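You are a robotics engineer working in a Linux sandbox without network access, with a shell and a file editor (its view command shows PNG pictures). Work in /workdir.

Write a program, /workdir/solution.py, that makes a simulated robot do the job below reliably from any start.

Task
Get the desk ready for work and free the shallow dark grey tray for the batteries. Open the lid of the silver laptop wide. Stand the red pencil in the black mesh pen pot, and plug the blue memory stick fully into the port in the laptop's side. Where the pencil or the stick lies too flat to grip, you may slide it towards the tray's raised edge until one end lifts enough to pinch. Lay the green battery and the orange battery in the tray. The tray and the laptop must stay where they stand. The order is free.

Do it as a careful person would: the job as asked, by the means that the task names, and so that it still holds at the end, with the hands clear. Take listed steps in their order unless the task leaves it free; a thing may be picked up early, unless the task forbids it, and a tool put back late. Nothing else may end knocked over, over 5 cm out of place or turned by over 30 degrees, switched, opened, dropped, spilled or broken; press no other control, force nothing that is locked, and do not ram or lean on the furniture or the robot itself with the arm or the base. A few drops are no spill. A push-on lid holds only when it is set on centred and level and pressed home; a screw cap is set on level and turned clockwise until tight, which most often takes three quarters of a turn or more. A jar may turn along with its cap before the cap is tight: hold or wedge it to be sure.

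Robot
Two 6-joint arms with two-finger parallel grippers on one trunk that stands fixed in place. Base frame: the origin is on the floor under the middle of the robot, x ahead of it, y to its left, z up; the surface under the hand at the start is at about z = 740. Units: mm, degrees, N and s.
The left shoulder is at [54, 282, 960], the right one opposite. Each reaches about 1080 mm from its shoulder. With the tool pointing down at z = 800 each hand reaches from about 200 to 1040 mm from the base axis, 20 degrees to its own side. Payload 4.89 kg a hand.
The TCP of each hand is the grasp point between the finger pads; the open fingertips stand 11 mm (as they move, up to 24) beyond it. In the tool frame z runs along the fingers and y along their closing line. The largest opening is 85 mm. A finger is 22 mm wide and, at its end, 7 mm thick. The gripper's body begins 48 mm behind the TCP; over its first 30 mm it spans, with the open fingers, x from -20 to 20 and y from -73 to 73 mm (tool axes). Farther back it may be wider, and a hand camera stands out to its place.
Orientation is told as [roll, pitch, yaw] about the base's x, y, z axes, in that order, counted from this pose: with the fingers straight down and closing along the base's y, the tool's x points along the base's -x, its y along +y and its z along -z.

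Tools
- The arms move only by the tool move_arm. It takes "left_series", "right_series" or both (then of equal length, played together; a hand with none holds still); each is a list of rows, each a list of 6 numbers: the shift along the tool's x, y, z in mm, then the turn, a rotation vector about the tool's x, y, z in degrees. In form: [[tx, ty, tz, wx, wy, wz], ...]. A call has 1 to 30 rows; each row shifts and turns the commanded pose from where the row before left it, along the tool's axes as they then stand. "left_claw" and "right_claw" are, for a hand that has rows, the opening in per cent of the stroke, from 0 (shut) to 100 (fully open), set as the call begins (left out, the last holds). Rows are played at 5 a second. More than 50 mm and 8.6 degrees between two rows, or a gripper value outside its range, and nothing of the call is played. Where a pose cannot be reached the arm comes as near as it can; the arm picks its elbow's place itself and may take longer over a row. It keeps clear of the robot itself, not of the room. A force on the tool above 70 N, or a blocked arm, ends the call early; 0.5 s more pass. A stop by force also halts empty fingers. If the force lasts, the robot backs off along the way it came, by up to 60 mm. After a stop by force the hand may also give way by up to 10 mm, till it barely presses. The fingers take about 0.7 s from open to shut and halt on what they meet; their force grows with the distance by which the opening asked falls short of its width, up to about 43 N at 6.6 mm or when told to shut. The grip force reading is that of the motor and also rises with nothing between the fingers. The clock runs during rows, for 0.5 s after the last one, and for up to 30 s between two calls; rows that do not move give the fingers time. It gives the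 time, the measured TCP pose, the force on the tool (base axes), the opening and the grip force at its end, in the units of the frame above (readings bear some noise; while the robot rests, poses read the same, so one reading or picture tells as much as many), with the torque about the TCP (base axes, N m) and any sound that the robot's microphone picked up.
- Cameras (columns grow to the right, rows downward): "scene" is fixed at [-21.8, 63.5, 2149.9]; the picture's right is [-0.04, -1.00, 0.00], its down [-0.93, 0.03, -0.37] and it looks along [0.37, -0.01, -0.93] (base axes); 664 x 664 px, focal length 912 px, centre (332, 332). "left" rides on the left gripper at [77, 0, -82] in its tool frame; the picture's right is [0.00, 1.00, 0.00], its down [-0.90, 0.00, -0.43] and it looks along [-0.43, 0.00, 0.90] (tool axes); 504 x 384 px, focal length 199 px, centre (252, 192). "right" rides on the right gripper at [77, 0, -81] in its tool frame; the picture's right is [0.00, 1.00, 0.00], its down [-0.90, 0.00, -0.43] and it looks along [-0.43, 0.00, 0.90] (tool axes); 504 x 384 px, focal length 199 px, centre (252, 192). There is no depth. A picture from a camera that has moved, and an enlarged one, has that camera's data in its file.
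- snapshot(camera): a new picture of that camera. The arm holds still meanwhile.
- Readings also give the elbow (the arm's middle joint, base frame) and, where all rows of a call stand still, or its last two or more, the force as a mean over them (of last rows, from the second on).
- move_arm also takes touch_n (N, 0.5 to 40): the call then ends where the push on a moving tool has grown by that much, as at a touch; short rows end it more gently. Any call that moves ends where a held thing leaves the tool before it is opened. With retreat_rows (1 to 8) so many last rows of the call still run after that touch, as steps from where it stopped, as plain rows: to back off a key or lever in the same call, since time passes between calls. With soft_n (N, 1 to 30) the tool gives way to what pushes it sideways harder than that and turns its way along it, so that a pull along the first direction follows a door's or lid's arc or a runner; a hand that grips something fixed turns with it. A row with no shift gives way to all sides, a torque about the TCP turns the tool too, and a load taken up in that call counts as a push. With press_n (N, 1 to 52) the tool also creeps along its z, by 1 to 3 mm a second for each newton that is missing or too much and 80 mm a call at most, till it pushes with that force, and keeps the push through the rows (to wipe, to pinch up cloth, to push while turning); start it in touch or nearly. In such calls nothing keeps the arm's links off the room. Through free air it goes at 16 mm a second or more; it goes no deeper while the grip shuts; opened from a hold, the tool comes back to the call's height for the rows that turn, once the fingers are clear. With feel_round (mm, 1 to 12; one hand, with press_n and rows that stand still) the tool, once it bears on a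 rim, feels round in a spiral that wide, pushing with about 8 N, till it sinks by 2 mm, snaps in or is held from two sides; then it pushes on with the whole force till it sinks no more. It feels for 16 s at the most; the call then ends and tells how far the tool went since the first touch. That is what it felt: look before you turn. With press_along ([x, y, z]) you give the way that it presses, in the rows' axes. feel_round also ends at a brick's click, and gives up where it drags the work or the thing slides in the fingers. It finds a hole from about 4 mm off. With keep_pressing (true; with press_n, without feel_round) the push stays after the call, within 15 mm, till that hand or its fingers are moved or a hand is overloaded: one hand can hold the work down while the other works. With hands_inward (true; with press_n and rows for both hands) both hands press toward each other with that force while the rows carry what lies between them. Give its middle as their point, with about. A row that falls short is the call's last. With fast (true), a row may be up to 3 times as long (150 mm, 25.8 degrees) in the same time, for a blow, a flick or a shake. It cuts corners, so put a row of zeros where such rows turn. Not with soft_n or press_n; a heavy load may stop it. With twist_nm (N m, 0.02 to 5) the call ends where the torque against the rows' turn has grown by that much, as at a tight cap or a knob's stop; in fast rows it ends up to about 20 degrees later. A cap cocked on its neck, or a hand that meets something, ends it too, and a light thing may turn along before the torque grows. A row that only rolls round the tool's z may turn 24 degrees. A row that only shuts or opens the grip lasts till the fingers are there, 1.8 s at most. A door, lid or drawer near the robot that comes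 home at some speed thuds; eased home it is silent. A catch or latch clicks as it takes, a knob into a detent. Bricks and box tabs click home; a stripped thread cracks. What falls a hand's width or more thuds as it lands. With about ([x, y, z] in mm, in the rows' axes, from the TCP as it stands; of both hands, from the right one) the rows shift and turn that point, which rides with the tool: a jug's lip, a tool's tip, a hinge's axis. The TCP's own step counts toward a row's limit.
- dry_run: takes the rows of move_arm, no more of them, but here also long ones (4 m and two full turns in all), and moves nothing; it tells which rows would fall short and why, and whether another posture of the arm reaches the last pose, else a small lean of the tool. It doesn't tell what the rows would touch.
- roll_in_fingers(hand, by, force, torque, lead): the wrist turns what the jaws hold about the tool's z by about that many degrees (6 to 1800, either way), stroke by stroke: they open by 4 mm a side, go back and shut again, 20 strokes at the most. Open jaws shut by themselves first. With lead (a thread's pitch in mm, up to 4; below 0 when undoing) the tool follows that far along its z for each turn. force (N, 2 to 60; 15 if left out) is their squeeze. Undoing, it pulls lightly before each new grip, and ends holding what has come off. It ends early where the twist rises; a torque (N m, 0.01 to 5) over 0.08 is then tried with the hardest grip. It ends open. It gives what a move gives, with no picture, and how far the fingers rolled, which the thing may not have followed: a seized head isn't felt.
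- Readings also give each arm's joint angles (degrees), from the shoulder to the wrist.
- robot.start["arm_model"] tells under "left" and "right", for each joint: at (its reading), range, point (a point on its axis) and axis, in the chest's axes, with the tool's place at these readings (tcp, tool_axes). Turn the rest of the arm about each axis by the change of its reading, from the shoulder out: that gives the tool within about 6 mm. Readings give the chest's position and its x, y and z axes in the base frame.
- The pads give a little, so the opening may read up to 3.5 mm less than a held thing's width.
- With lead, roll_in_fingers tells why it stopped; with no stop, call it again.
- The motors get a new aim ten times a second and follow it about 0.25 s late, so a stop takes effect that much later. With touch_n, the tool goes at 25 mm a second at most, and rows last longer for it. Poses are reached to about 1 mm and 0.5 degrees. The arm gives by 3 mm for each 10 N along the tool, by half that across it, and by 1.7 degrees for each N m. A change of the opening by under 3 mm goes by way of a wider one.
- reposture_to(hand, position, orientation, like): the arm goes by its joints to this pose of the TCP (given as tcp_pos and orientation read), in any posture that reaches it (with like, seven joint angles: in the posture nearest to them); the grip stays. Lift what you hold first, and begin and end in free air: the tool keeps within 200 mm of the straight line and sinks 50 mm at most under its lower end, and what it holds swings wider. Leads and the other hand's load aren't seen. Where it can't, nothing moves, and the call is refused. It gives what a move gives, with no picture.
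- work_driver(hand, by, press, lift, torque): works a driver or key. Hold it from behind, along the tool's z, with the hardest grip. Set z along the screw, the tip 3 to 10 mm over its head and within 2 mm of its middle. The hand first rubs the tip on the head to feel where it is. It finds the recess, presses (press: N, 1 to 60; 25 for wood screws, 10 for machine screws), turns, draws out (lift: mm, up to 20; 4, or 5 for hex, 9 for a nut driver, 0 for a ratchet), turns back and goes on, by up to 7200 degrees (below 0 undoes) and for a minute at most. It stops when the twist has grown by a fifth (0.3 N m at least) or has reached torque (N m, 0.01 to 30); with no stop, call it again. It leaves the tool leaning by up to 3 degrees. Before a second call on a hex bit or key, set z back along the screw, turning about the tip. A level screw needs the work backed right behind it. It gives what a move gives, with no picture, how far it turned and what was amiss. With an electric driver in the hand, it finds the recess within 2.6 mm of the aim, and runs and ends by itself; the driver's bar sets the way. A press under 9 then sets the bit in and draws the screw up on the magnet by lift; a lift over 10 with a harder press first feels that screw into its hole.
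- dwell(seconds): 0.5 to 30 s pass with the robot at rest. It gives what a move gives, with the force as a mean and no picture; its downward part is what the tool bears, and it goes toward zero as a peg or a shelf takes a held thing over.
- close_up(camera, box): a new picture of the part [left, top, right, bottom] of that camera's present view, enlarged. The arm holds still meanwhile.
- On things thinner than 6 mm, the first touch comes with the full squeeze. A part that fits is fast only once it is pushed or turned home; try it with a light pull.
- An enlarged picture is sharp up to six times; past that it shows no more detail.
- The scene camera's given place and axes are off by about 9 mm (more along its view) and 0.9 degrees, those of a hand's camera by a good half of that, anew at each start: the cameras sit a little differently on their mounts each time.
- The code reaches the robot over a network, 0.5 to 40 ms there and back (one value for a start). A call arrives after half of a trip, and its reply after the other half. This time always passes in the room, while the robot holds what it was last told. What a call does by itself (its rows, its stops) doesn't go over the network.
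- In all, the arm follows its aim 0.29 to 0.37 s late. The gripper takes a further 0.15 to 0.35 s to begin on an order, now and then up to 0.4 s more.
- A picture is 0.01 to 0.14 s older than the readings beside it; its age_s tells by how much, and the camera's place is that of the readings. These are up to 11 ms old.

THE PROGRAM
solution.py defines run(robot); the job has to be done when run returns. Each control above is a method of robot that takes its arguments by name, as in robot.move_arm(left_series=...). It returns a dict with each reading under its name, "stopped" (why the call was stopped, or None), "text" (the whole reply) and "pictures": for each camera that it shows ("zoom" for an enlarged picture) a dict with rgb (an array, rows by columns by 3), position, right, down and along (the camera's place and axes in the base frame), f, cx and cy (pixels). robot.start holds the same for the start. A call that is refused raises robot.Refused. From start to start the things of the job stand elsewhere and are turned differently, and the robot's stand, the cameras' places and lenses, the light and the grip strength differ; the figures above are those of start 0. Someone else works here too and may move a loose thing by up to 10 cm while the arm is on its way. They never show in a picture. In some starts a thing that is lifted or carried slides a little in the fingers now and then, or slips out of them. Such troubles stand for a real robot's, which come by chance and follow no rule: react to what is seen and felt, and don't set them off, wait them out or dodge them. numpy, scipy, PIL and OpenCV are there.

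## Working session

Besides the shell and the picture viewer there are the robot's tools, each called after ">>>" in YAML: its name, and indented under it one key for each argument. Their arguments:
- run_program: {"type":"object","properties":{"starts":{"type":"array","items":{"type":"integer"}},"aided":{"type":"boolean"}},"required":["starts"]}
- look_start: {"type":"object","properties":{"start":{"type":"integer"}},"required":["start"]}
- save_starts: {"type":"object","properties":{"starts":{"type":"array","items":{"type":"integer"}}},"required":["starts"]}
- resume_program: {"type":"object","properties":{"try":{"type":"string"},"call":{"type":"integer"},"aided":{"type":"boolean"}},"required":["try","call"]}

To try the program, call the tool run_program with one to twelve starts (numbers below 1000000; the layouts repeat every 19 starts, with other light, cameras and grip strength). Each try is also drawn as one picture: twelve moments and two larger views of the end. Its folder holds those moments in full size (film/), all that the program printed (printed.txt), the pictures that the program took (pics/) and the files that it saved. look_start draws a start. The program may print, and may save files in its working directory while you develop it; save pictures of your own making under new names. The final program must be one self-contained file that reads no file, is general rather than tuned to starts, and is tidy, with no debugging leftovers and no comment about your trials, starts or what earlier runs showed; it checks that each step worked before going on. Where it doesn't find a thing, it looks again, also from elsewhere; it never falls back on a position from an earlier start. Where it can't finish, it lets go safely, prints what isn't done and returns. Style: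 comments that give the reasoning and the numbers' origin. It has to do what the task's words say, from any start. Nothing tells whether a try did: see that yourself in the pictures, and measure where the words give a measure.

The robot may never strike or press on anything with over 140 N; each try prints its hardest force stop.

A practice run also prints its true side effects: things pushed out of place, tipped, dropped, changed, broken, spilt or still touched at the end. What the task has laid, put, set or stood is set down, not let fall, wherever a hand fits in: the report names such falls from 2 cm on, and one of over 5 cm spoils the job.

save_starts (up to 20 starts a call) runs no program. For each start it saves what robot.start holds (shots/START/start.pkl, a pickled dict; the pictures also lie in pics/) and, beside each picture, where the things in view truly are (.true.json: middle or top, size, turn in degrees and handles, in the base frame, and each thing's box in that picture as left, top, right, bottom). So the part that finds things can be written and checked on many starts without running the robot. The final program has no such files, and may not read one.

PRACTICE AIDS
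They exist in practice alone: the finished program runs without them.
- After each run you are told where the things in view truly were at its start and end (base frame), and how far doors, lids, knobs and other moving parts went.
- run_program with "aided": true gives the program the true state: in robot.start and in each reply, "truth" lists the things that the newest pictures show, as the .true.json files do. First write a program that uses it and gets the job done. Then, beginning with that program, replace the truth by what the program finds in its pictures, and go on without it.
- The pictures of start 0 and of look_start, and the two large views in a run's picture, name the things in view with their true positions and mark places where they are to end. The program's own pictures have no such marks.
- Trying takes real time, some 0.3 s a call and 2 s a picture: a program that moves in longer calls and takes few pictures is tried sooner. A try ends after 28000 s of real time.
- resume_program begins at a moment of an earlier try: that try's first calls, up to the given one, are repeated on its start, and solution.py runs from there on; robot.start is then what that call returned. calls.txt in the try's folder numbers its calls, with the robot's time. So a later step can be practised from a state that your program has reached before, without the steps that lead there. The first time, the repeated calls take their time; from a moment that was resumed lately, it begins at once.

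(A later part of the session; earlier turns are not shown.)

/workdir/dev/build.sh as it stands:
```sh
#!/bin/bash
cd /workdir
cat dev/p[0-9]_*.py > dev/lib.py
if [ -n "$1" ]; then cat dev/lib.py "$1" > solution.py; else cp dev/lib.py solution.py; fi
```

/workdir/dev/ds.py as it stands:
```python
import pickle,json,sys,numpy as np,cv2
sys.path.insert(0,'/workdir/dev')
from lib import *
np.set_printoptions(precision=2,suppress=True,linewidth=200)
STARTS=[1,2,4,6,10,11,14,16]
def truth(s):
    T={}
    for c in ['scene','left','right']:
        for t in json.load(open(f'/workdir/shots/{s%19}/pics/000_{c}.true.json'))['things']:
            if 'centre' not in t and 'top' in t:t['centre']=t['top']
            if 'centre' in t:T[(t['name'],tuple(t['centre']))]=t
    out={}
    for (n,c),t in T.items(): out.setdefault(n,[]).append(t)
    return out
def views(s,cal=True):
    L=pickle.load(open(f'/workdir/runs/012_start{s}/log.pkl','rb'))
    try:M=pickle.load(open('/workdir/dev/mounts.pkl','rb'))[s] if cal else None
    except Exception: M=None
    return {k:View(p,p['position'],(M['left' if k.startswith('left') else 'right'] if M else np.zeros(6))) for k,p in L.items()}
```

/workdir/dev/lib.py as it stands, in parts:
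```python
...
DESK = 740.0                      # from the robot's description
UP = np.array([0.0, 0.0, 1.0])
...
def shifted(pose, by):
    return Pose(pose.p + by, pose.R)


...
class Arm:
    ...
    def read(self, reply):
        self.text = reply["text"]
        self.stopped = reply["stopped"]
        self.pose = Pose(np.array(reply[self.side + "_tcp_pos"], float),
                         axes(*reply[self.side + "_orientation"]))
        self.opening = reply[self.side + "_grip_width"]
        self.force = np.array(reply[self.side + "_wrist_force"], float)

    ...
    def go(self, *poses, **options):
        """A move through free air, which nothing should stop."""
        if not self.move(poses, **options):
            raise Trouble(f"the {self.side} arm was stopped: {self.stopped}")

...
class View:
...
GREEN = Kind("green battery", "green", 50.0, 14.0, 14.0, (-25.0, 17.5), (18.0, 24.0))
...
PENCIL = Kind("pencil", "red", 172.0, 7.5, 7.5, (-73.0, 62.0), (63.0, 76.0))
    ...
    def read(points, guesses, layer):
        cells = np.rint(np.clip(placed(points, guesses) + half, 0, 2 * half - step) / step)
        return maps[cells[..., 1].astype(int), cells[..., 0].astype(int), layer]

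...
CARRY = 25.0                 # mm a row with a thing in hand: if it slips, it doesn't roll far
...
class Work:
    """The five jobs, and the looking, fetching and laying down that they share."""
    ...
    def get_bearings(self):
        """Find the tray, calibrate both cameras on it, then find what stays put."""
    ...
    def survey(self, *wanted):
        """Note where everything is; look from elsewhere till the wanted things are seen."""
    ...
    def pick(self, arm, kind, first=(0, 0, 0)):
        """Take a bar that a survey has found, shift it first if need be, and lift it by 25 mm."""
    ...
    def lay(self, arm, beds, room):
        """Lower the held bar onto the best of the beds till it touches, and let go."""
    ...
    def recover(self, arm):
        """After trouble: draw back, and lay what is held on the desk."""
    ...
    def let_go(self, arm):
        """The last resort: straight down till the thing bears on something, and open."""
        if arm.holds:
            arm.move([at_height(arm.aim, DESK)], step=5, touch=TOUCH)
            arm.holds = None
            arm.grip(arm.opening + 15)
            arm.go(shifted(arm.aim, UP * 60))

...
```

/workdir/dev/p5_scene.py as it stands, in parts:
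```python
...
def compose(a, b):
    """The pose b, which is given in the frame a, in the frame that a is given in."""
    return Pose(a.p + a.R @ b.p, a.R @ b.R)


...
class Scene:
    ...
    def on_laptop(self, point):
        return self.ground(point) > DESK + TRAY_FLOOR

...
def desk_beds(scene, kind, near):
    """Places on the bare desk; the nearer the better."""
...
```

```bash
cd /workdir/dev && cat p3_bars.py p4_outlines.py
```

```text
# ----------------------------------------------------------- finding things

def search(score, guesses, spread, rounds=10):
    """The best of the guesses, improved by trying ever closer about the best few."""
    random = np.random.default_rng(0)
    for shrink in 0.7 ** np.arange(rounds):
        best = guesses[np.argsort(-score(guesses))[:30]]
        tries = np.repeat(best, 15, axis=0)
        guesses = np.vstack([best, tries + shrink * spread * random.normal(size=tries.shape)])
    found = guesses[np.argsort(-score(guesses))[:10]]
    found = found[(np.abs(found - found[0]) <= spread).all(1)].mean(0)
    return found, float(score(found[None])[0])


def lattice(*ticks):
    """All combinations of the given values, one to a row."""
    return np.stack(np.meshgrid(*ticks, indexing="ij"), -1).reshape(-1, len(ticks))


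def placed(points, guesses):
    """Flat points (rows of x, y) as they lie for each guess of x, y and yaw."""
    yaw = np.radians(guesses[:, 2:3])
    x, y = points[..., 0], points[..., 1]
    return np.stack([guesses[:, :1] + x * np.cos(yaw) - y * np.sin(yaw),
                     guesses[:, 1:2] + x * np.sin(yaw) + y * np.cos(yaw)], -1)


def ramp(values, low, high):
    return np.clip((values - low) / (high - low), 0, 1)


def surroundings(values, step):
    """The median over about 60 mm, more than any of the small things covers."""
    coarse = cv2.resize(values, None, fx=step / 4, fy=step / 4, interpolation=cv2.INTER_AREA)
    return cv2.resize(median_filter(coarse, 15, mode="nearest"), values.shape[::-1])


# The four small things are bars, painted over one stretch and bare metal over
# the next. Stretches count from the bar's middle towards the metal end. All
# sizes in this file were measured in the hand cameras' pictures.
Kind = namedtuple("Kind", "name colour length width height paint metal")
GREEN = Kind("green battery", "green", 50.0, 14.0, 14.0, (-25.0, 17.5), (18.0, 24.0))
ORANGE = Kind("orange battery", "orange", 50.0, 14.0, 14.0, (-25.0, 17.5), (18.0, 24.0))
PENCIL = Kind("pencil", "red", 172.0, 7.5, 7.5, (-73.0, 62.0), (63.0, 76.0))
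STICK = Kind("memory stick", "blue", 42.0, 17.0, 7.0, (-21.0, 11.0), (12.0, 20.0))
BARS = (GREEN, ORANGE, PENCIL, STICK)
PLUG = 6.5        # how far the stick's plug stands out of its metal end


def paint_map(logs, colour, step):
    """How surely each place has this colour, from 0 to 1.

    Ratios of the channels don't change with shade or exposure. As logarithms
    of red and blue over green, wood is (0.4, -0.5), the green paint
    (-0.6, -0.55), the blue (-0.55, 0.3), the red (0.9, -0.2) and the orange
    (0.6, -0.9). Orange is so near to wood that it is judged by how much
    warmer it is than the wood round it.
    """
    red, blue = logs[..., 0] - logs[..., 1], logs[..., 2] - logs[..., 1]
    if colour == "green":
        return ramp(np.minimum(-red, -blue), 0.05, 0.35)
    if colour == "blue":
        return ramp(np.minimum(blue - red, 3 * blue + 0.3), 0.25, 0.65)
    if colour == "red":
        return ramp(np.minimum(red + blue, red - 0.2), 0.1, 0.45)
    warm = warmth(logs)
    usual = np.median(warm[warm > 0.4]) if (warm > 0.4).mean() > 0.2 else 0.7
    wood = surroundings(np.where(warm > 0.4, warm, usual), step)
    return ramp(warm - wood, 0.08, 0.3) * ramp(red, 0.05, 0.2) * ramp(-blue, 0.4, 0.55)


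def fit_bar(view, kind, frame, reach, any_way=False):
    """The bar that lies in the frame's x-y plane within reach of its origin.

    It points roughly along the frame's x, unless any way is allowed; that
    needs both ends in view, or the bar may be taken the wrong way round.
    Gives the bar's pose and a score: 1 where the paint fills the template and
    ends at its edge, about 0 where there is no such bar. Lettering and glare
    hide paint, so bright spots inside count for part.
    """
    step = 0.5 if np.max(reach) < 40 else 1.0
    half = np.broadcast_to(reach, 2) + kind.length / 2 + 15
    flat = level_grid((0, 0), half, step, 0.0) @ frame.R.T + frame.p
    logs = np.log(blur(view.sample(view.rgb, flat), 0.6) + 8)
    shown = view.shows(flat, beside_fingers=True).astype(np.float32)
    paint = paint_map(logs, kind.colour, step) * shown
    shine = ramp(logs[..., 2] - surroundings(logs[..., 2], step), 0.1, 0.5) * shown
    brush = cv2.getStructuringElement(cv2.MORPH_ELLIPSE, (int(10 / step) | 1,) * 2)
    filled = cv2.morphologyEx(paint, cv2.MORPH_CLOSE, brush)
    maps = np.dstack([blur(one, 1.0 / step) for one in
                      (filled, np.maximum(filled, 0.8 * shine), shine * (1 - paint), shown)])

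    (tail, head), side = kind.paint, kind.width / 2
    stations, lanes = np.linspace(tail + 1, head - 1, 16), np.linspace(1 - side, side - 1, 5)
    inside = lattice(stations, lanes)
    beside = lattice(stations, [-side - 2, side + 2])
    ends = lattice([tail - 5, tail - 2, head + 2, head + 5], lanes[1:-1])
    caps = lattice([tail + 1, tail + 4, head - 1, head - 4], lanes[1:-1])
    metal = lattice(np.linspace(*kind.metal, 3), lanes[1:-1])

    def read(points, guesses, layer):
        cells = np.rint(np.clip(placed(points, guesses) + half, 0, 2 * half - step) / step)
        return maps[cells[..., 1].astype(int), cells[..., 0].astype(int), layer]

    def score(guesses):
        seen = np.maximum(read(inside, guesses, 3).mean(1), 0.7)
        painted = read(inside, guesses, 0).reshape(-1, len(stations), len(lanes)).max(2).mean(1)
        body = read(inside, guesses, 1).mean(1) - read(beside, guesses, 0).mean(1)
        length = read(caps, guesses, 0).mean(1) - read(ends, guesses, 0).mean(1)
        shape = 0.6 * body / seen + 0.2 * length + 0.2 * read(metal, guesses, 2).mean(1)
        return shape * ramp(painted / seen, 0.1, 0.7)

    # Only patches of paint about as wide as the bar are worth trying.
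    stride = int(3 / step)
    blobs = (blur(filled, side / step) - blur(filled, 3 * side / step))[::stride, ::stride]
    rows, columns = np.unravel_index(np.argsort(-blobs, None)[:400], blobs.shape)
    yaws = np.arange(0, 360, 6) if any_way else np.arange(-24, 25, 6)
    guesses = lattice(np.arange(len(rows)), yaws)
    spots = 3.0 * np.column_stack([columns, rows])[guesses[:, 0]] - half
    guesses = np.column_stack([spots, guesses[:, 1]])
    guesses[:, :2] = placed(np.array([[-(tail + head) / 2, 0.0]]), guesses)[:, 0]
    (x, y, yaw), quality = search(score, guesses, np.array([2.0, 2.0, 3.0]))
    bar = Pose(frame.p + frame.R @ [x, y, 0.0], frame.R @ turn(UP, yaw))
    if kind.width == kind.height:
        # On a round bar the paint's ends show as arcs, on average pi/4 radii above the axis.
        along, _, above = (view.p - bar.p) @ bar.R
        bar = shifted(bar, bar.R[:, 0] * np.pi / 4 * side * along / above)
    return bar, quality


# The large things are known by their outlines. Sizes are along the thing's own
# x (for all of them roughly away from the robot), y and z.
TRAY, TRAY_WALL, TRAY_FLOOR = np.array([76.0, 136.0, 8.3]), 5.0, 4.0
POT_RADIUS, POT_HEIGHT, POT_FLOOR = 40.0, 98.0, 5.0
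LAPTOP = np.array([248.0, 356.0, 11.5])
HINGE, LID_LENGTH, LID_THICKNESS = np.array([121.3, 0.0, 13.0]), 244.0, 5.0
FOOT_WIDTH = 265.0


def edge_points(corners, count=12):
    """Points along a chain of corners that runs anticlockwise, and the outward normals."""
    corners = np.array(corners, float)
    share = np.linspace(0.08, 0.92, count)[:, None]
    points = np.vstack([a + share * (b - a) for a, b in zip(corners, corners[1:])])
    along = np.repeat([unit(b - a) for a, b in zip(corners, corners[1:])], count, axis=0)
    return points, along[:, ::-1] * [1, -1]


def rectangle(size):
    return np.array([[1, 1], [-1, 1], [-1, -1], [1, -1], [1, 1]]) * np.array(size[:2]) / 2


def lifted(flat, z):
    return np.concatenate([flat, np.broadcast_to(z, flat.shape[:-1])[..., None]], -1)


class Edges:
    """A view prepared for testing outlines against it."""

    def __init__(self, view):
        self.view = view
        logs = np.log(blur(view.rgb, 0.8) + 8)
        self.layers = np.dstack([warmth(logs), logs[..., 1]])

    def at(self, points):
        """Warmth and brightness at the points; not a number where they are out of view."""
        column, row = np.moveaxis(np.rint(self.view.pixels(points)).astype(int), -1, 0)
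        shown = self.view.shows(points)
        values = self.layers[row * shown, column * shown]
        return np.where(shown[..., None], values, np.nan)

    def step(self, locate, outline, gap, on_wood=True, grey=True):
        """How much of an outline has grey within and wood, or just something else, without."""
        points, normals = outline
        total = 0.0
        for distance in (gap / 3, 2 * gap / 3, gap):
            inner, outer = (self.at(locate(points + side * distance * normals)) for side in (-1, 1))
            change = np.clip((outer - inner)[..., 0] / 0.4, -1, 1)
            if not on_wood:
                change = np.maximum(change, ramp(np.abs(inner - outer)[..., 1], 0.05, 0.4))
            if grey:
                change *= ramp(inner[..., 0], 0.65, 0.4)
            total += np.nan_to_num(change, nan=0.1).mean(-1) / 3
        return total


def fit_flat(edges, outline, z, guesses, gap):
    """The place and yaw of a level outline; first with a wide tolerance, then closely."""
    for tolerance in (gap, 3.0):
        def score(tries):
            return edges.step(lambda flat: lifted(placed(flat, tries), z), outline, tolerance)
        found, quality = search(score, guesses, tolerance * np.array([0.5, 0.5, 0.3]))
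        guesses = found[None]
    return Pose(np.array([*found[:2], DESK]), turn(UP, found[2])), quality


def fit_tray(view, centre, reach):
    """Its walls lean outward, so the outline is that of the rim."""
    guesses = lattice(*around(centre, reach, 12), np.arange(-90, 90, 15))
    return fit_flat(Edges(view), edge_points(rectangle(TRAY), 6), DESK + TRAY[2], guesses, 12.0)


def fit_foot(view, centre, reach):
    """The middle of the front edge of the monitor's foot; the screen hides the rest."""
    front = np.array([[40, 0.5], [0, 0.5], [0, -0.5], [40, -0.5]]) * [1, FOOT_WIDTH]
    guesses = lattice(*around(centre, reach, 15), np.arange(-15, 16, 5))
    return fit_flat(Edges(view), edge_points(front, 8), DESK + 3, guesses, 15.0)


def fit_pot(view, centre, reach):
    """The pot shows as its dark floor and, well above that, its thin dark rim."""
    edges = Edges(view)
    ring = np.array([heading(angle)[:2] for angle in range(0, 360, 15)])

    def score(tries):
        floor = edges.step(lambda flat: lifted(flat + tries[:, None], DESK + POT_FLOOR),
                           (POT_RADIUS * ring, ring), 8.0, on_wood=False)
        light = [edges.at(lifted(radius * ring + tries[:, None], DESK + POT_HEIGHT - 2))[..., 1]
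                 for radius in POT_RADIUS + np.array([-7, -2.5, -0.5, 4])]
        line = np.minimum(light[0], light[3]) - np.minimum(light[1], light[2])
        return (floor + np.nan_to_num(ramp(line, 0.0, 0.4), nan=0.1).mean(-1)) / 2

    found, quality = search(score, lattice(*around(centre, reach, 4)), np.array([2.0, 2.0]))
    return Pose(np.array([*found, DESK]), np.eye(3)), quality


def on_lid(flat, tries, lift):
    """Points of the lid, given as they lie when it is shut, for tries of x, y, yaw and angle."""
    angle, out = np.radians(tries[:, 3:4]), HINGE[0] - flat[:, 0]
    x = HINGE[0] - out * np.cos(angle) + lift * np.sin(angle)
    z = DESK + HINGE[2] + out * np.sin(angle) + lift * np.cos(angle)
    return lifted(placed(np.stack(np.broadcast_arrays(x, flat[:, 1]), -1), tries), z)


def fit_laptop(view, guesses, lid_faces_up):
    """The laptop's pose and its lid's angle, by the outlines of lid and base.

    A low lid shows its back and covers most of the base; an open one shows the
    screen and leaves three sides of the base free.
    """
    edges = Edges(view)
    outline = edge_points(rectangle(LAPTOP)[:4])
    for gap in (24.0, 9.0, 3.0):
        def score(tries):
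            lid = edges.step(lambda flat: on_lid(flat, tries, LID_THICKNESS),
                             edge_points(rectangle(LAPTOP)) if lid_faces_up else outline,
                             gap, on_wood=False, grey=lid_faces_up)
            base = edges.step(lambda flat: lifted(placed(flat, tries), DESK + LAPTOP[2] / 2),
                              outline, gap)
            both = 0.8 * lid + 0.2 * base if lid_faces_up else 0.5 * lid + 0.5 * base
            return both * (tries[:, 3] > 12)     # lower still, it would just trace the base
        found, quality = search(score, guesses, gap * np.array([0.5, 0.5, 0.2, 0.2]))
        guesses = found[None]
    return Pose(np.array([*found[:2], DESK]), turn(UP, found[2])), found[3], quality


# The port is in the laptop's left side; in the laptop's own axes.
PORT, SLOT = np.array([41.7, 176.5, 6.2]), np.array([8.6, 3.0])


def fit_port(view, expected):
    """The port's middle: a slot darker than the wall on all four sides of it.

    The expected pose has its x into the port. The slot is sought on its own
    level, where the slanted view makes it 3 mm deep.
    """
    expected = Pose(expected.p, expected.R @ turn(UP, 90))
    light = np.log(blur(view.rgb.mean(-1), 1.5) + 4)
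    across = np.linspace(-1, 1, 7)
    half_x, half_y = SLOT / 2
    parts = [lattice(across * (half_x - 0.7), [-0.7, 0, 0.7])]
    for side in (-1, 1):
        parts += [lattice(side * (half_x + np.array([0.5, 1.0, 1.5])), [-0.5, 0, 0.5]),
                  lattice(across * (half_x - 1), side * (half_y + np.array([0.7, 1.4])))]

    def score(tries):
        slot, *walls = (view.sample(light, lifted(part + tries[:, None], 0.0) @ expected.R.T
                                    + expected.p).mean(-1) for part in parts)
        return (np.min(walls, 0) + np.mean(walls, 0)) / 2 - slot

    found, quality = search(score, lattice(*around((0, 0), 8, 0.5)), np.array([0.3, 0.3]))
    return expected.p + expected.R @ [*found, 0.0], quality


def clutter(view, laptop, stick):
    """Flat points round the stick, left of the laptop, that are not bare wood."""
    grid = level_grid(stick.p, 50, 1.0, DESK + 3)
    warm = warmth(np.log(blur(view.sample(view.rgb, grid), 1.0) + 8))
    beside = ((grid - laptop.p) @ laptop.R)[..., 1] > LAPTOP[1] / 2 + 2
    # The stick itself, with its plug and 2 mm for the slant of the view.
    own = (np.abs((grid - stick.p) @ stick.R - [PLUG / 2, 0, 0])[..., :2]
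           < [(STICK.length + PLUG) / 2 + 3, STICK.width / 2 + 2]).all(-1)
    return grid[beside & ~own & (warm < np.median(warm[beside]) - 0.3)][:, :2]


def pencil_in_pot(views, pot):
    """How much red shows along the best line that leans out of the pot.

    Two views must agree on it; in one alone, a pencil that lies behind the pot might pass.
    """
    reds = [paint_map(np.log(blur(view.rgb, 0.6) + 8), "red", 1.0) for view in views]
    painted = np.linspace(0.35, 0.85, 12)[:, None]

    def score(tries):
        inner = POT_RADIUS - 4
        foot, rim = (part / np.maximum(np.linalg.norm(part, axis=1, keepdims=True) / inner, 1)
                     for part in (tries[:, :2], tries[:, 2:]))
        foot, rim = lifted(foot, POT_FLOOR), lifted(rim, POT_HEIGHT)
        axis = (rim - foot) / np.linalg.norm(rim - foot, axis=1, keepdims=True)
        points = pot.p + foot[:, None] + PENCIL.length * painted * axis[:, None]
        return np.sort([(view.sample(red, points) * view.shows(points)).mean(-1)
                        for view, red in zip(views, reds)], 0)[-2]

    ticks = np.linspace(-36, 36, 13)
    return search(score, lattice(ticks, ticks, ticks, ticks), np.full(4, 3.0), rounds=6)[1]
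```

```bash
cd /workdir && cat runs/023_start10/printed.txt; cat dev/rl.py dev/mv.py
```

```text
  INJECTED drop of memory stick at [459.  56. 800.]
Trying to plug in the memory stick: injected.
   port [-0.1 -1.1  0. ] bias -0.6 slid [-1.1 -0.   0. ] c 1.9
   247.5 left ['plug_in', 'push_home']  ['heard: snap']
   push 0.0 sank -0.3373350523593217 [0.4 0.  0.5]
   lean [-2.6 -2.3 -1.2]
   gap 0.3 0.88 0.13481378555297852
  INJECTED drop of green battery at [ 437. -198.  800.]
Trying to lay the green battery in the tray: injected.
  INJECTED drop of orange battery at [ 421. -127.  800.]
Trying to lay the orange battery in the tray: injected.
   465.7 right ['lower_pencil', '_tr'] None ['heard: thud']
  INJECTED drop of pencil at [ 492. -223.  950.]
Seeing where the pencil went: injected.
Trying to stand the pencil in the pot: the pencil is not in the pot.
   depth -0.38556066346239815
All done.
time 629.4
from ds import *
import glob
def loadrun(name):
    d='/workdir/runs/'+name;L=pickle.load(open(d+'/log.pkl','rb'))
    def view(i):
        m=L['views'][i];rgb=cv2.imdecode(np.frombuffer(m['png'],'u1'),1)
        R=m['given'][1];v=View(dict(rgb=rgb,f=m['f'],cx=m['c'][0]+.5,cy=m['c'][1]+.5,right=R[:,0],down=R[:,1],along=R[:,2]),m['given'][0],np.zeros(6));v.p,v.R=m['p'],m['R'];return v
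    return L,view
def show(ims,cols,out='/workdir/pics/a.png',labels=None):
    h=max(i.shape[0] for i in ims);w=max(i.shape[1] for i in ims);M=np.zeros((h*((len(ims)+cols-1)//cols),w*cols,3),'u1')
    for k,i in enumerate(ims):
        i=np.ascontiguousarray(i.clip(0,255).astype('u1'))
        if labels:cv2.putText(i,str(labels[k]),(4,14),0,.45,(255,255,0),1)
        M[k//cols*h:k//cols*h+i.shape[0],k%cols*w:k%cols*w+i.shape[1]]=i
    cv2.imwrite(out,M[...,::-1])
def brief(e):
    r=e['res'];f=e['f']
    if f=='fit_bar':return f"{e['args'][0][0][:6]} {r[0][0].round(1)} {bearing(r[0][1][:,0]):.0f} q{r[1]:.2f}"
    if f in('fit_tray','fit_pot','fit_foot'):return f"{f[4:]} {r[0][0][:2].round(1)} {bearing(r[0][1][:,0]):.1f} q{r[1]:.2f}"
    if f=='fit_laptop':return f"laptop {r[0][0][:2].round(1)} {bearing(r[0][1][:,0]):.1f} lid{r[1]:.1f} q{r[2]:.2f}"
    if f=="clutter":return f"clutter {len(r)}"
    return f"{f} {r}"
if __name__=='__main__':
    L,view=loadrun(sys.argv[1]);last=None
    for e in L['log']:
        if 'calibrate' in e['who'] and e['f']=='fit_tray':continue
        if e['views']!=last:print(f"\n[{e['views'][0]}] t{e['t']:.0f} {e['who'][-2]}.{e['who'][-1]}:",end='')
        last=e['views'];print(' ',brief(e),end=';')
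    print()
    if len(sys.argv)>2:
        ids=[int(a) for a in sys.argv[3:]];show([view(i).rgb for i in ids],int(sys.argv[2]),labels=ids)
from rl import *
L,view=loadrun(sys.argv[1]);t0,t1=float(sys.argv[2]),float(sys.argv[3])
for m in L['moves']:
    if t0<=m['t']<=t1:
        e=Rotation.from_matrix(m['R']@np.diag([-1.,1,-1])).as_euler('xyz',True)
        print(m['t'],m['side'][0],m['p'].round(1),e.round(0),'w',m['w'],'F',m['F'].round(1),'.'.join(m['who'][-3:]),'STOP' if m['stop'] else '',*m['heard'])
```

```bash
cd /workdir/dev && python rl.py 023_start10 | cut -c1-400 | sed -n '8,200p'
```

```text
[18] t127 survey.note_tray:  tray [ 439.  -100.3] 0.1 q0.88;  pot [ 585.4 -182.6] 0.0 q0.70;  green  [ 596.6 -262.1  747. ] 163 q0.78;  orange [ 384.9 -213.9  747. ] 97 q0.66;  pencil [ 397.7 -277.3  743.8] 174 q0.86;  memory [ 439.5 -122.1  743.5] 91 q0.83;
[19] t149 look_closely.note_tray:  tray [ 440.4 -101.5] -0.8 q0.78;  green  [ 297.9 -278.3  747. ] 0 q0.00;  orange [ 386. -213.  747.] 101 q0.63;  pencil [ 465.9 -166.7  743.8] 150 q0.00;  memory [ 440.  -120.6  743.5] 91 q0.90;  memory [ 439.9 -120.4  743.5] 90 q0.90;
[20] t156 pick.locate:  memory [ 440.4 -119.9  743.5] 90 q0.80;
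[21] t183 survey.note_tray:  tray [ 439.8 -100.8] 0.0 q0.89;  pot [ 585. -183.] 0.0 q0.68;  green  [ 596.2 -262.2  747. ] 165 q0.79;  orange [ 384.9 -213.1  747. ] 97 q0.68;  pencil [ 396.7 -277.   743.8] 174 q0.85;  memory [470.6  62.4 743.5] 8 q0.81;
[22] t198 look_closely.note_tray:  tray [440.4 -99.5] 0.5 q0.47;  green  [324.  -87.9 747. ] 0 q0.00;  orange [564.3  35.1 747. ] 0 q0.00;  pencil [474.5  77.1 743.8] 150 q0.00;  memory [472.   60.4 743.5] 7 q0.89;  memory [472.   60.3 743.5] 7 q0.87;
[23] t213 look_closely.note_tray:  tray [ 440.8 -100.2] 0.8 q0.59;  green  [ 320.  -127.1  747. ] 0 q0.00;  orange [501.6  22.9 747. ] 0 q0.00;  pencil [471.5  19.8 743.8] 150 q0.00;  memory [472.5  25.6 743.5] 10 q0.93;  memory [472.4  25.5 743.5] 8 q0.93;
[24] t220 pick.locate:  memory [472.9  25.5 743.5] 9 q0.90;
[25] t238 push_home.note_held:  memory [503.6 473.  752.8] -86 q0.88;  fit_port (array([505.68, 433.07, 746.2 ]), 1.9006803035736084);
[26] t253 plug_in.leave_in_port:  memory [504.2 454.3 746.2] -87 q0.88;  fit_port (array([505.12, 431.29, 746.2 ]), 0.13481378555297852);  fit_port (array([505.12, 431.29, 746.2 ]), 0.13481378555297852);
[27] t264 survey.note_tray:  tray [439.2 -99.8] 0.0 q0.86;  pot [ 584.3 -182.5] 0.0 q0.68;  green  [ 596.6 -262.2  747. ] 162 q0.81;  orange [ 384.9 -214.1  747. ] 97 q0.68;  pencil [ 396.7 -277.2  743.8] 174 q0.86;
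[28] t275 look_closely.note_tray:  tray [454.1 -99.8] -8.0 q0.14;  orange [ 601.  -226.2  747. ] 0 q0.00;  pencil [ 463.5 -281.3  743.8] 150 q0.00;  green  [ 597.5 -262.1  747. ] 165 q0.90;  green  [ 597.8 -262.1  747. ] 164 q0.89;
[29] t283 pick.locate:  green  [ 598.5 -261.7  747. ] 163 q0.77;
[30] t305 survey.note_tray:  tray [ 439.1 -100.7] 0.4 q0.84;  pot [ 585.  -182.3] 0.0 q0.69;  green  [ 440.2 -191.   747. ] 128 q0.85;  orange [ 385.4 -213.3  747. ] 98 q0.66;  pencil [ 397.7 -277.3  743.8] 174 q0.85;
[31] t314 look_closely.note_tray:  tray [439.6 -99.8] 0.9 q0.53;  orange [ 385.4 -213.2  747. ] 98 q0.68;  pencil [ 397.6 -277.4  743.8] 174 q0.72;  green  [ 441.  -191.2  747. ] 128 q0.83;  green  [ 440.9 -191.2  747. ] 129 q0.80;
[32] t319 pick.locate:  green  [ 441.4 -191.3  747. ] 128 q0.78;
[33] t332 lay.note_held:  green  [ 437.4 -119.   776.4] 93 q0.71;
[34] t345 survey.note_tray:  tray [445.3 -37.1] -0.1 q0.81;  pot [ 585.2 -182.2] 0.0 q0.69;  green  [ 438.1 -131.1  747. ] 91 q0.84;  orange [ 385. -213.  747.] 98 q0.64;  pencil [ 396.7 -277.   743.8] 174 q0.85;
[35] t352 survey.note_tray:  tray [445.4 -37.7] -0.2 q0.80;  pot [ 585.1 -182.2] 0.0 q0.69;  green  [ 438.1 -131.1  747. ] 91 q0.84;  orange [ 384.7 -213.2  747. ] 97 q0.64;  pencil [ 396.7 -277.1  743.8] 174 q0.85;
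[36] t361 look_closely.note_tray:  tray [476.1 -73.5] -58.8 q0.15;  pencil [ 398.1 -277.8  743.8] 174 q0.86;  green  [ 440.3 -138.3  747. ] -90 q0.69;  orange [ 385.5 -213.3  747. ] 96 q0.66;  orange [ 385.4 -213.   747. ] 97 q0.66;
[37] t365 pick.locate:  orange [ 384.9 -213.7  747. ] 95 q0.74;
[38] t386 survey.note_tray:  tray [445.2 -37.3] 0.9 q0.79;  pot [ 584.7 -184.2] 0.0 q0.70;  green  [ 442.2 -131.2  747. ] 90 q0.85;  orange [ 383.1 -245.6  747. ] 172 q0.80;  pencil [ 396.6 -276.9  743.8] 174 q0.85;
[39] t395 look_closely.note_tray:  tray [472.2 -87.7] -53.2 q0.14;  pencil [ 398.5 -277.2  743.8] 174 q0.87;  green  [ 443.9 -139.1  747. ] -89 q0.63;  orange [ 382.7 -247.5  747. ] 169 q0.80;  orange [ 382.9 -247.8  747. ] 170 q0.80;
[40] t400 pick.locate:  orange [ 382.9 -247.3  747. ] 171 q0.68;
[41] t417 lay.note_held:  orange [437.8 -53.9 776.1] 91 q0.67;
[42] t430 survey.note_tray:  tray [445.7 -37.7] 1.2 q0.79;  pot [ 585.4 -182.6] 0.0 q0.69;  green  [ 442.2 -131.1  747. ] 91 q0.84;  orange [435.4 -53.1 747. ] 92 q0.75;  pencil [ 397.7 -277.4  743.8] 174 q0.85;
[43] t437 survey.note_tray:  tray [445.6 -37.7] 1.2 q0.79;  pot [ 585.3 -182.3] 0.0 q0.69;  green  [ 442.2 -131.1  747. ] 91 q0.85;  orange [435.4 -53.1 747. ] 92 q0.75;  pencil [ 397.8 -277.4  743.8] 174 q0.86;
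[44] t437 stand_pencil.pot_moved:  pot [ 583.1 -179.2] 0.0 q0.82;
[45] t447 look_closely.note_tray:  tray [421.8 -62. ] -90.0 q0.10;  green  [ 456.2 -146.2  747. ] 23 q0.00;  orange [ 453.7 -282.4  747. ] -5 q0.02;  pencil [ 398.7 -277.2  743.8] 174 q0.62;  pencil [ 398.9 -277.2  743.8] 174 q0.63;
[46] t452 pick.locate:  pencil [ 400.3 -277.2  743.8] 174 q0.63;
[47] t461 lower_pencil.note_held:  pencil [ 399.8 -277.6  768.6] 174 q0.59;
[48] t476 note_pencil.note_pot:  pot [ 585.  -182.1] 0.0 q0.69;
[49] t480 note_pencil.note_pot:  pot [ 585.6 -182.9] 0.0 q0.75;
[48] t480 stand_pencil.note_pencil:  pencil_in_pot 0.0;
[50] t484 note_pencil.note_pot:  pot [ 584.7 -184.4] 0.0 q0.75;
[48] t484 stand_pencil.note_pencil:  pencil_in_pot 0.0;
[51] t489 note_pencil.note_pot:  pot [ 586.4 -184.3] 0.0 q0.79;
[48] t489 stand_pencil.note_pencil:  pencil_in_pot 0.0;
[52] t496 note_pencil.note_pot:  pot [ 587.3 -182.5] 0.0 q0.83;
[48] t496 stand_pencil.note_pencil:  pencil_in_pot 0.00020439249055925757;
[53] t501 survey.note_tray:  tray [445.8 -37.3] 0.9 q0.78;  pot [ 584.8 -182.4] 0.0 q0.69;  green  [ 442.4 -130.9  747. ] 91 q0.84;  orange [435.4 -52.9 747. ] 92 q0.74;  pencil [ 510.9 -237.   743.8] 146 q0.85;
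[54] t501 stand_pencil.pot_moved:  pot [ 582.4 -179.7] 0.0 q0.80;
[55] t510 look_closely.note_tray:  tray [417.4 -67.6] -89.8 q0.32;  green  [ 443.4 -130.4  747. ] 91 q0.84;  orange [ 553.6 -264.6  747. ] -34 q0.08;  pencil [ 511.3 -236.8  743.8] 147 q0.87;  pencil [ 511.5 -237.   743.8] 147 q0.87;
[56] t515 pick.locate:  pencil [ 511.3 -237.1  743.8] 147 q0.81;
[57] t528 lower_pencil.note_held:  pencil [ 512.4 -236.   769.9] 147 q0.71;
[58] t536 lower_pencil.pot_moved:  pot [ 582.4 -179.7] 0.0 q0.79;
[59] t548 lower_pencil.pot_moved:  pot [ 582.3 -179.8] 0.0 q0.60;
[60] t560 note_pencil.note_pot:  pot [ 585.  -182.3] 0.0 q0.69;
[61] t563 note_pencil.note_pot:  pot [ 582.8 -183.5] 0.0 q0.70;
[60] t563 stand_pencil.note_pencil:  pencil_in_pot 0.9965943694114685;
[62] t566 survey.note_tray:  tray [446.3 -37.8] 0.3 q0.79;  pot [ 585.9 -181.9] 0.0 q0.69;  green  [ 443.1 -130.4  747. ] 91 q0.84;  orange [435.6 -53.2 747. ] 93 q0.75;
[63] t577 look_closely.note_tray:  tray [446.8 -37.4] -1.1 q0.51;  orange [436.  -64.3 747. ] -88 q0.66;  green  [ 443.1 -131.4  747. ] 91 q0.77;  green  [ 443.  -131.2  747. ] 92 q0.76;
[64] t581 pick.locate:  green  [ 443.4 -132.4  747. ] 91 q0.76;
[65] t596 lay.note_held:  green  [443.2  -6.3 773.5] -179 q0.67;
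[66] t609 survey.note_tray:  tray [445.  -37.6] 0.2 q0.81;  pot [ 585.  -182.5] 0.0 q0.69;  green  [444.8  -1.7 747. ] -179 q0.63;  orange [435.2 -55.3 747. ] 91 q0.75;
[67] t615 survey.note_tray:  tray [445.1 -37.7] 0.2 q0.81;  pot [ 585. -182.] 0.0 q0.69;  green  [444.8  -1.6 747. ] -179 q0.64;  orange [435.  -56.2 747. ] 92 q0.77;
[68] t622 note_pencil.note_pot:  pot [ 584.3 -182.4] 0.0 q0.69;
[69] t625 note_pencil.note_pot:  pot [ 581.6 -183.8] 0.0 q0.66;
[68] t625 review.note_pencil:  pencil_in_pot 0.9969574809074402;
```

```bash
cd /workdir/dev && python mv.py 023_start10 318 346; python rl.py 023_start10 3 30 31 33 34 36 >/dev/null
```

```text
318.6 r [ 454.7 -205.7  796.6] [  0.  -0. -51.] w 30.1 F [-0.5  0.3  0.1] lay_in_tray.pick.go 
319.9 r [ 454.7 -205.   774.7] [  0.  -0. -51.] w 30.1 F [-0.6 -0.5 -0.2] pick.feel.go 
322.5 r [ 452.9 -205.6  763.5] [  0.  -0. -51.] w 30.1 F [0.7 1.1 0.3] lay_in_tray.pick.feel STOP
323.8 r [ 452.5 -204.7  764.7] [  0.  -0. -51.] w 30.1 F [-0.4  0.6  0.5] pick.settle.go 
325.0 r [ 451.8 -205.3  765.7] [ -0.   0. -51.] w 30.1 F [-0.2  0.2  0. ] pick.settle.go 
327.1 r [ 451.7 -205.3  765.7] [ -0.   1. -51.] w 13.9 F [ 0.8  0.4 -0.4] lay_in_tray.pick.grip 
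328.5 r [ 451.5 -205.3  790.1] [ -0.   0. -51.] w 13.9 F [-0.2  0.   0.6] lay_in_tray.pick.go 
331.9 r [ 438.7 -143.3  794.8] [ -0.   0. -90.] w 13.9 F [-0.1 -0.1  1.1] _tr.travel.go 
333.2 r [ 439.  -149.   795.1] [ -0.   0. -90.] w 13.9 F [-0.1 -0.5 -0.2] lay_in_tray.lay.go 
334.3 r [ 438.4 -149.4  784. ] [ -0.   0. -90.] w 13.9 F [ 0.3 -0.4  2.6] lay.feel.go 
336.7 r [ 438.9 -149.1  776.7] [ -0.   0. -90.] w 13.9 F [-0.4  0.1 -0.3] lay_in_tray.lay.feel STOP
338.8 r [ 439.6 -148.5  776.7] [ -0.   0. -90.] w 24.0 F [ 0.5 -0.8  0.5] lay_in_tray.lay.grip 
340.0 r [ 438.3 -150.3  826.8] [ -0.   0. -90.] w 24.0 F [-1.1 -0.2  0. ] lay_in_tray.lay.go 
345.3 r [ 459.4 -169.6 1219.8] [ 0.  0. -0.] w 85.4 F [ 1.3  0.4 -0.6] _tr.travel.go 
```

View /workdir/pics/a.png

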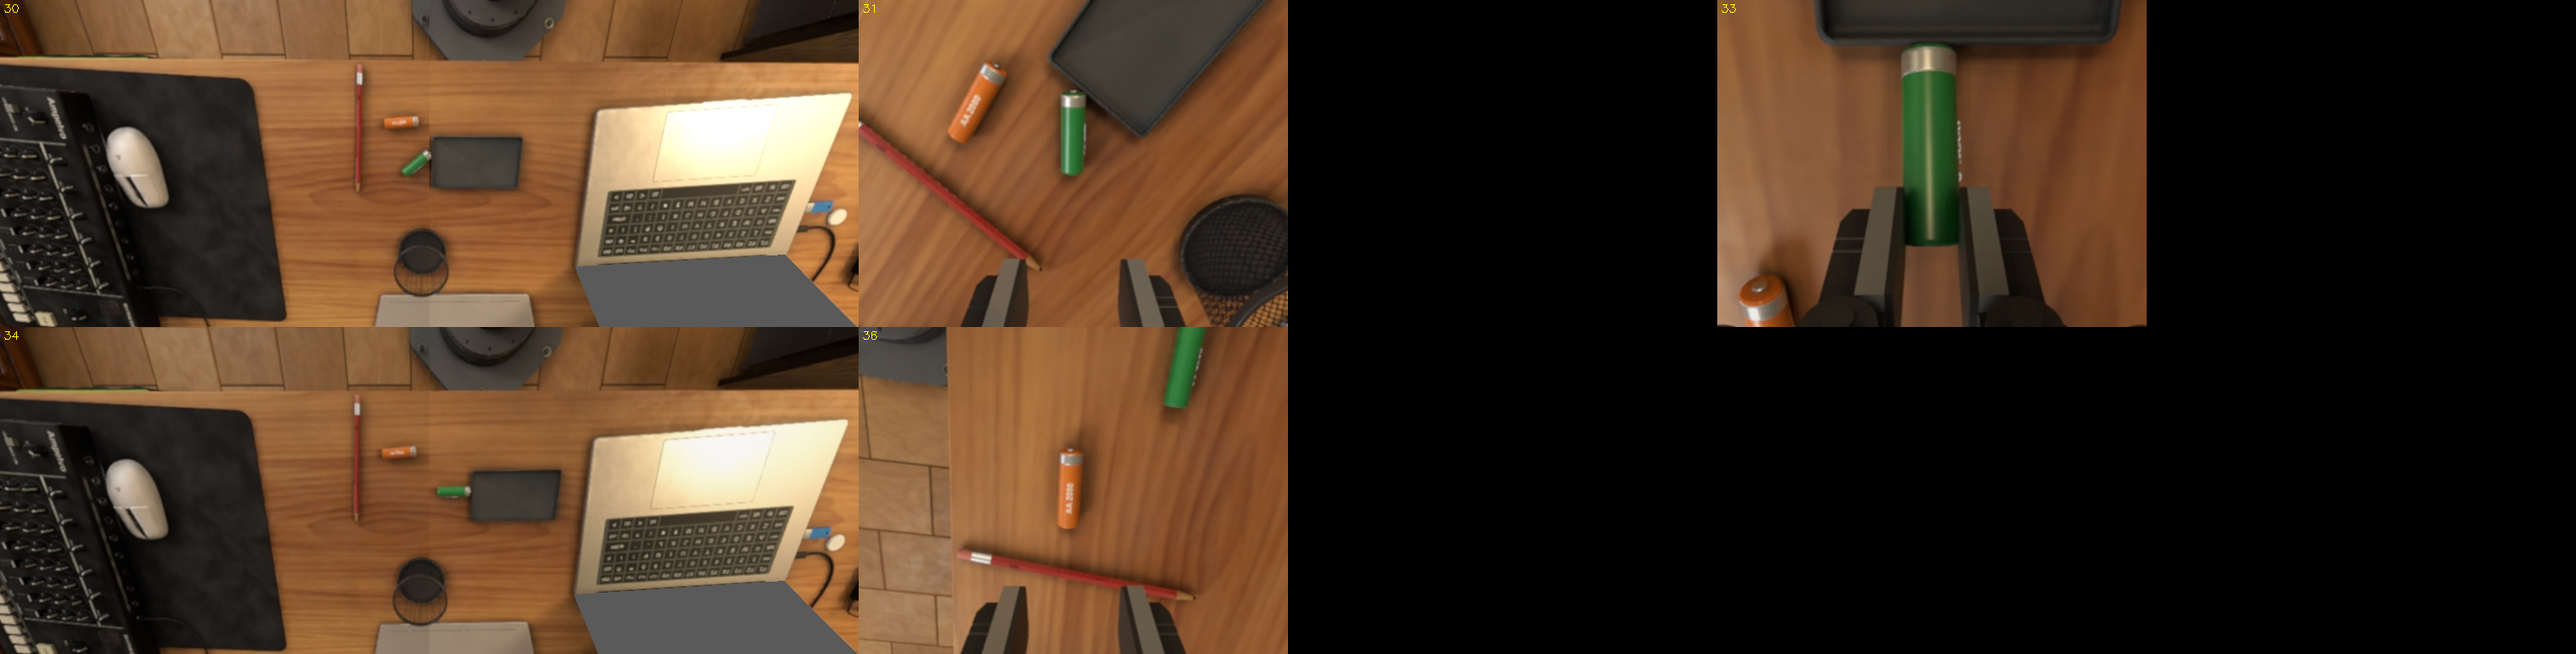

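```bash
cd /workdir && ls runs/023_start10 runs | head -120; python - <<'E'
import json,glob
f=sorted(glob.glob('/workdir/shots/0/pics/*.true.json')+glob.glob('/workdir/shots/0/*.true.json'))[0]
print(open(f).read()[:1800])
E
grep -h "depth" runs/01[5-9]*/printed.txt runs/02*/printed.txt | awk '{printf "%s ", substr($2,1,5)}'
```

```text
runs:
002_start0
003_start0
004_start0
004_start10
005_start0
006_start0
007_start0
008_start0
009_start0
010_start0
011_start0
012_start1
012_start10
012_start11
012_start14
012_start16
012_start2
012_start4
012_start6
013_start0
014_start0
015_start1
015_start2
015_start3
015_start4
015_start5
015_start6
016_start1
016_start10
016_start3
016_start7
016_start8
016_start9
017_start11
017_start12
017_start13
017_start14
017_start15
017_start16
017_start17
017_start18
018_start16
019_start16
020_start16
021_start1
021_start12
021_start13
021_start14
021_start16
021_start18
022_start20
022_start21
022_start22
022_start23
022_start28
022_start36
023_start0
023_start10
023_start15
023_start5
023_start7
023_start9

runs/023_start10:
calls.txt
film
film.png
log.pkl
pics
printed.txt
solution.py
{"time_s": 0.0, "things": [{"name": "laptop lid", "centre": [490.0, 255.0, 805.0], "handles": [[381.0, 248.0, 855.0]], "moves": "turns", "axis": [-0.07, 1.0, 0.0], "pivot": [599.0, 262.0, 753.0], "now": 24.4, "shut_open": [0.0, 130.0], "box": [136, 66, 337, 178]}, {"name": "pencil", "centre": [391.0, -28.0, 744.0], "size": [172.0, 8.0, 8.0], "yaw": 2.0, "tilt": 0, "foot_top_z": [740.0, 748.0], "box": [102, 37, 129, 126]}, {"name": "pen pot", "centre": [571.0, -223.0, 789.0], "size": [80.0, 80.0, 98.0], "yaw": 98.0, "tilt": 0, "foot_top_z": [740.0, 838.0], "box": [5, 145, 80, 190]}, {"name": "memory stick", "centre": [440.0, -121.0, 747.0], "size": [7.0,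 17.0, 42.0], "yaw": 90.0, "tilt": 90, "foot_top_z": [744.0, 751.0], "box": [71, 104, 95, 112]}, {"name": "laptop", "centre": [478.0, 254.0, 746.0], "size": [12.0, 248.0, 356.0], "yaw": 8.0, "tilt": 90, "foot_top_z": [740.0, 751.0], "box": [158, 61, 319, 79]}, {"name": "rechargeable battery", "centre": [329.0, -323.0, 747.0], "size": [14.0, 50.0, 14.0], "yaw": -123.0, "tilt": 0, "foot_top_z": [740.0, 754.0]}, {"name": "battery tray", "top": [440.0, -100.0, 744.0], "size": [126.0, 66.0], "yaw": -90.0}, {"name": "rechargeable battery", "centre": [342.0, -167.0, 747.0], "size": [14.0, 50.0, 14.0], "yaw": 154.0, "tilt": 0, "foot_top_z": [740.0, 754.0], "box": [29, 48, 59, 67]}, {"name": "curved monitor", "centre": [765.0, -121.0, 1043.0], "handles": [[773.0, -120.0, 1249.0]], "moves": "turns", "axis": [-0.01, 1.0, 0.0], "pivot": [764.0, -121.0, 1046.0], "now": 0.0, "shut_open": [-3.0, 14.0], "box": [0, 223, 311, 384]}, {"name": "monitor stand", "centre": [783.0, -118.0, 925.0], "size": [380.0, 234.0, 370.0], "yaw": -89.0, "tilt": 0, "foot_top_z": [740.0, 1110.0], "box": [63, 193, 180, 238]}, {"name": "laptop trackpad", "centr
9.938 -1.02 -2.59 9.976 -6.97 10.81 -5.57 1.711 2.898 4.189 1.251 -7.33 -13.2 -1.29 -2.23 -0.31 -1.76 -14.0 -2.79 -5.29 -0.12 -7.63 -3.87 -1.22 5.019 -0.14 -1.19 -1.92 5.710 -8.56 0.347 -0.38 
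```

```bash
cd /workdir/dev && sed -i 's/        return self.ground(point) > DESK + TRAY_FLOOR/        return bool(self.ground(point) > DESK + TRAY_FLOOR)/' p5_scene.py && cp hook.py hook_pivot.py && cat >> hook_pivot.py <<'E'

_gc=grip_choices
def _run(robot):
    global grip_choices
    w=Work(robot);w.get_bearings();arm=w.right
    def tell(tag,kind):
        tr=robot.snapshot(camera='right')['truth']
        tr=tr['things'] if isinstance(tr,dict) else tr
        c=[t for t in tr if t['name'] in('rechargeable battery','pencil')]
        t=min(c,key=lambda t:np.linalg.norm(np.array(t['centre'])-compose(arm.pose,arm.held).p))
        print('  ',tag,'tilt',t['tilt'],'off',(arm.pose.R.T@(np.array(t['centre'])-compose(arm.pose,arm.held).p)).round(1),'w',arm.opening)
    for kind,along,spin in [(GREEN,-18,0),(GREEN,18,0),(GREEN,-18,180),(GREEN,18,180),(GREEN,-9,0),(GREEN,9,180),(PENCIL,-54,0),(PENCIL,72,180)]:
        grip_choices=lambda k:[(o,d) for o,d in _gc(k) if o[0]==along and o[1]==spin and o[2]==0]
        try:
            w.survey(kind);w.pick(arm,kind);print(kind.name,along,spin);tell('lift',kind)
            p=arm.aim
            arm.go(shifted(p,UP*30),step=CARRY);arm.go(shifted(p,[0,-60,30]),shifted(p,[0,60,30]),shifted(p,UP*30),step=CARRY);tell('carry',kind)
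            w.lay(arm,desk_beds(w.scene,kind,np.array([470,-260,DESK])),30.)
        except Trouble as e:
            print('trouble',e)
            try:w.recover(arm)
            except Trouble as e:print('trouble',e);w.let_go(arm)
E
./build.sh dev/hook_pivot.py
```

```text
(no output)
```

>>> run_program:
  starts: [10,3]
  aided: true

```text
start 10: the program ran to its end; ended at 148 s after 69 calls; force stops 0; side effects: none; picture: runs/024_start10/film.png
truly, at the start (base frame, mm): laptop lid middle [490.0, 255.0, 805.0], turned to 24.4 degrees (shut 0.0, open 130.0); pencil middle [399.0, -277.0, 744.0], turned -6.0 degrees; pen pot middle [585.0, -183.0, 789.0], turned -109.0 degrees; memory stick middle [440.0, -121.0, 747.0], turned 90.0 degrees; laptop middle [478.0, 254.0, 746.0], turned 8.0 degrees; rechargeable battery middle [598.0, -262.0, 747.0], turned 74.0 degrees; battery tray top [440.0, -100.0, 744.0], turned -90.0 degrees; rechargeable battery middle [385.0, -212.0, 747.0], turned 4.0 degrees; curved monitor middle [765.0, -121.0, 1043.0], turned to 0.0 degrees (shut -3.0, open 14.0)
truly, at the end (base frame, mm): laptop lid middle [490.0, 255.0, 805.0], turned to 24.4 degrees (shut 0.0, open 130.0); pencil middle [392.0, -349.0, 744.0], turned -8.0 degrees; pen pot middle [585.0, -183.0, 789.0], turned -109.0 degrees; memory stick middle [440.0, -121.0, 747.0], turned 90.0 degrees; laptop middle [478.0, 254.0, 746.0], turned 8.0 degrees; rechargeable battery middle [598.0, -262.0, 747.0], turned 74.0 degrees; battery tray top [440.0, -100.0, 744.0], turned -90.0 degrees; rechargeable battery middle [385.0, -212.0, 747.0], turned 4.0 degrees; curved monitor middle [765.0, -121.0, 1043.0], turned to 0.0 degrees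 (shut -3.0, open 14.0)
truly, parts that move: laptop lid turns from 0 (shut) to 130 (open) degrees: 24.4 at the start, 24.4 to 24.4 on the way, 24.4 at the end; curved monitor turns from -3 (shut) to 14 (open) degrees: 0 at the start, 0 to 0 on the way, 0 at the end; laptop trackpad slides from 0 (shut) to 1 (open) mm: -0 at the start, -0 to -0 on the way, -0 at the end; interface line knob turns from 0 (shut) to 270 (open) degrees: 100 at the start, 100 to 100 on the way, 100 at the end; interface gain knob turns from 0 (shut) to 270 (open) degrees: 0 at the start, 0 to 0 on the way, 0 at the end; interface output knob turns from 0 (shut) to 270 (open) degrees: 170 at the start, 170 to 170 on the way, 170 at the end; left mouse button slides from 0 (shut) to 1 (open) mm: -0 at the start, -0 to -0 on the way, -0 at the end; right mouse button slides from 0 (shut) to 1 (open) mm: -0 at the start, -0 to -0 on the way, -0 at the end
trouble no room to grip the green battery
trouble no room to grip the green battery
trouble no room to grip the green battery
trouble no room to grip the green battery
trouble no room to grip the green battery
trouble no room to grip the green battery
trouble the pencil is no longer where it was seen
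trouble no room to grip the pencil
time 147.8

start 3: the program ran to its end; ended at 309 s after 155 calls; force stops 0; side effects: none; picture: runs/024_start3/film.png
truly, at the start (base frame, mm): laptop lid middle [490.0, 305.0, 805.0], turned to 24.4 degrees (shut 0.0, open 130.0); pencil middle [424.0, 71.0, 744.0], turned 23.0 degrees; pen pot middle [533.0, -308.0, 789.0], turned -65.0 degrees; memory stick middle [440.0, -71.0, 747.0], turned 90.0 degrees; laptop middle [478.0, 304.0, 746.0], turned 8.0 degrees; rechargeable battery middle [361.0, -90.0, 747.0], turned -52.0 degrees; battery tray top [440.0, -50.0, 744.0], turned -90.0 degrees; rechargeable battery middle [369.0, -305.0, 747.0], turned -106.0 degrees; curved monitor middle [765.0, -71.0, 1043.0], turned to 0.0 degrees (shut -3.0, open 14.0); laptop trackpad middle [412.0, 300.0, 751.0], slid to -0.0 (shut 0.0, open 1.0)
truly, at the end (base frame, mm): laptop lid middle [490.0, 305.0, 805.0], turned to 24.4 degrees (shut 0.0, open 130.0); pencil middle [505.0, -169.0, 744.0], turned 180.0 degrees; pen pot middle [533.0, -308.0, 789.0], turned -65.0 degrees; memory stick middle [440.0, -71.0, 747.0], turned 90.0 degrees; laptop middle [478.0, 304.0, 746.0], turned 8.0 degrees; rechargeable battery middle [440.0, -230.0, 747.0], turned -135.0 degrees; battery tray top [440.0, -50.0, 744.0], turned -90.0 degrees; rechargeable battery middle [369.0, -305.0, 747.0], turned -106.0 degrees; battery tray middle [440.0, -50.0, 744.0], turned -90.0 degrees; monitor stand middle [783.0, -68.0, 925.0], turned -89.0 degrees; curved monitor middle [765.0, -71.0, 1043.0], turned to 0.0 degrees (shut -3.0, open 14.0); amplifier signal lead middle [932.0, -206.0, 744.0]; interface lead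 middle [862.0, 119.0, 751.0]; amplifier power switch middle [801.0, -508.0, 750.0], slid to -0.0 (shut 0.0, open 12.0); drum machine lead middle [708.0, -561.0, 752.0]; interface output knob middle [775.0, 212.0, 791.0], turned to 170.0 degrees (shut 0.0, open 270.0)
truly, parts that move: laptop lid turns from 0 (shut) to 130 (open) degrees: 24.4 at the start, 24.4 to 24.4 on the way, 24.4 at the end; curved monitor turns from -3 (shut) to 14 (open) degrees: 0 at the start, 0 to 0 on the way, 0 at the end; laptop trackpad slides from 0 (shut) to 1 (open) mm: -0 at the start, -0 to -0 on the way, -0 at the end; interface output knob turns from 0 (shut) to 270 (open) degrees: 170 at the start, 170 to 170 on the way, 170 at the end; left mouse button slides from 0 (shut) to 1 (open) mm: -0 at the start, -0 to -0 on the way, -0 at the end; right mouse button slides from 0 (shut) to 1 (open) mm: -0 at the start, -0 to -0 on the way, -0 at the end; laptop space bar slides from 0 (shut) to 1 (open) mm: -0 at the start, -0 to -0 on the way, -0 at the end; drum swing knob turns from 0 (shut) to 270 (open) degrees: 90 at the start, 90 to 90 on the way, 90 at the end
trouble no room to grip the green battery
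trouble no room to grip the green battery
green battery -18 180
   lift tilt 1 off [-1.2  0.5  0.2] w 13.8
   carry tilt 1 off [-1.1  0.1  0.1] w 13.8
green battery 18 180
   lift tilt 34 off [-0.8  0.5  0.3] w 14.0
   carry tilt 34 off [-1.   0.4 -0.2] w 14.0
trouble no room to grip the green battery
green battery 9 180
   lift tilt 34 off [-0.2  0.2  0.4] w 14.0
   carry tilt 34 off [-0.2  0.4  0.4] w 14.0
trouble no room to grip the pencil
pencil 72 180
   lift tilt 1 off [ 0.8 -0.3  0.5] w 7.9
   carry tilt 2 off [1.  0.1 0.6] w 7.9
time 308.9
```

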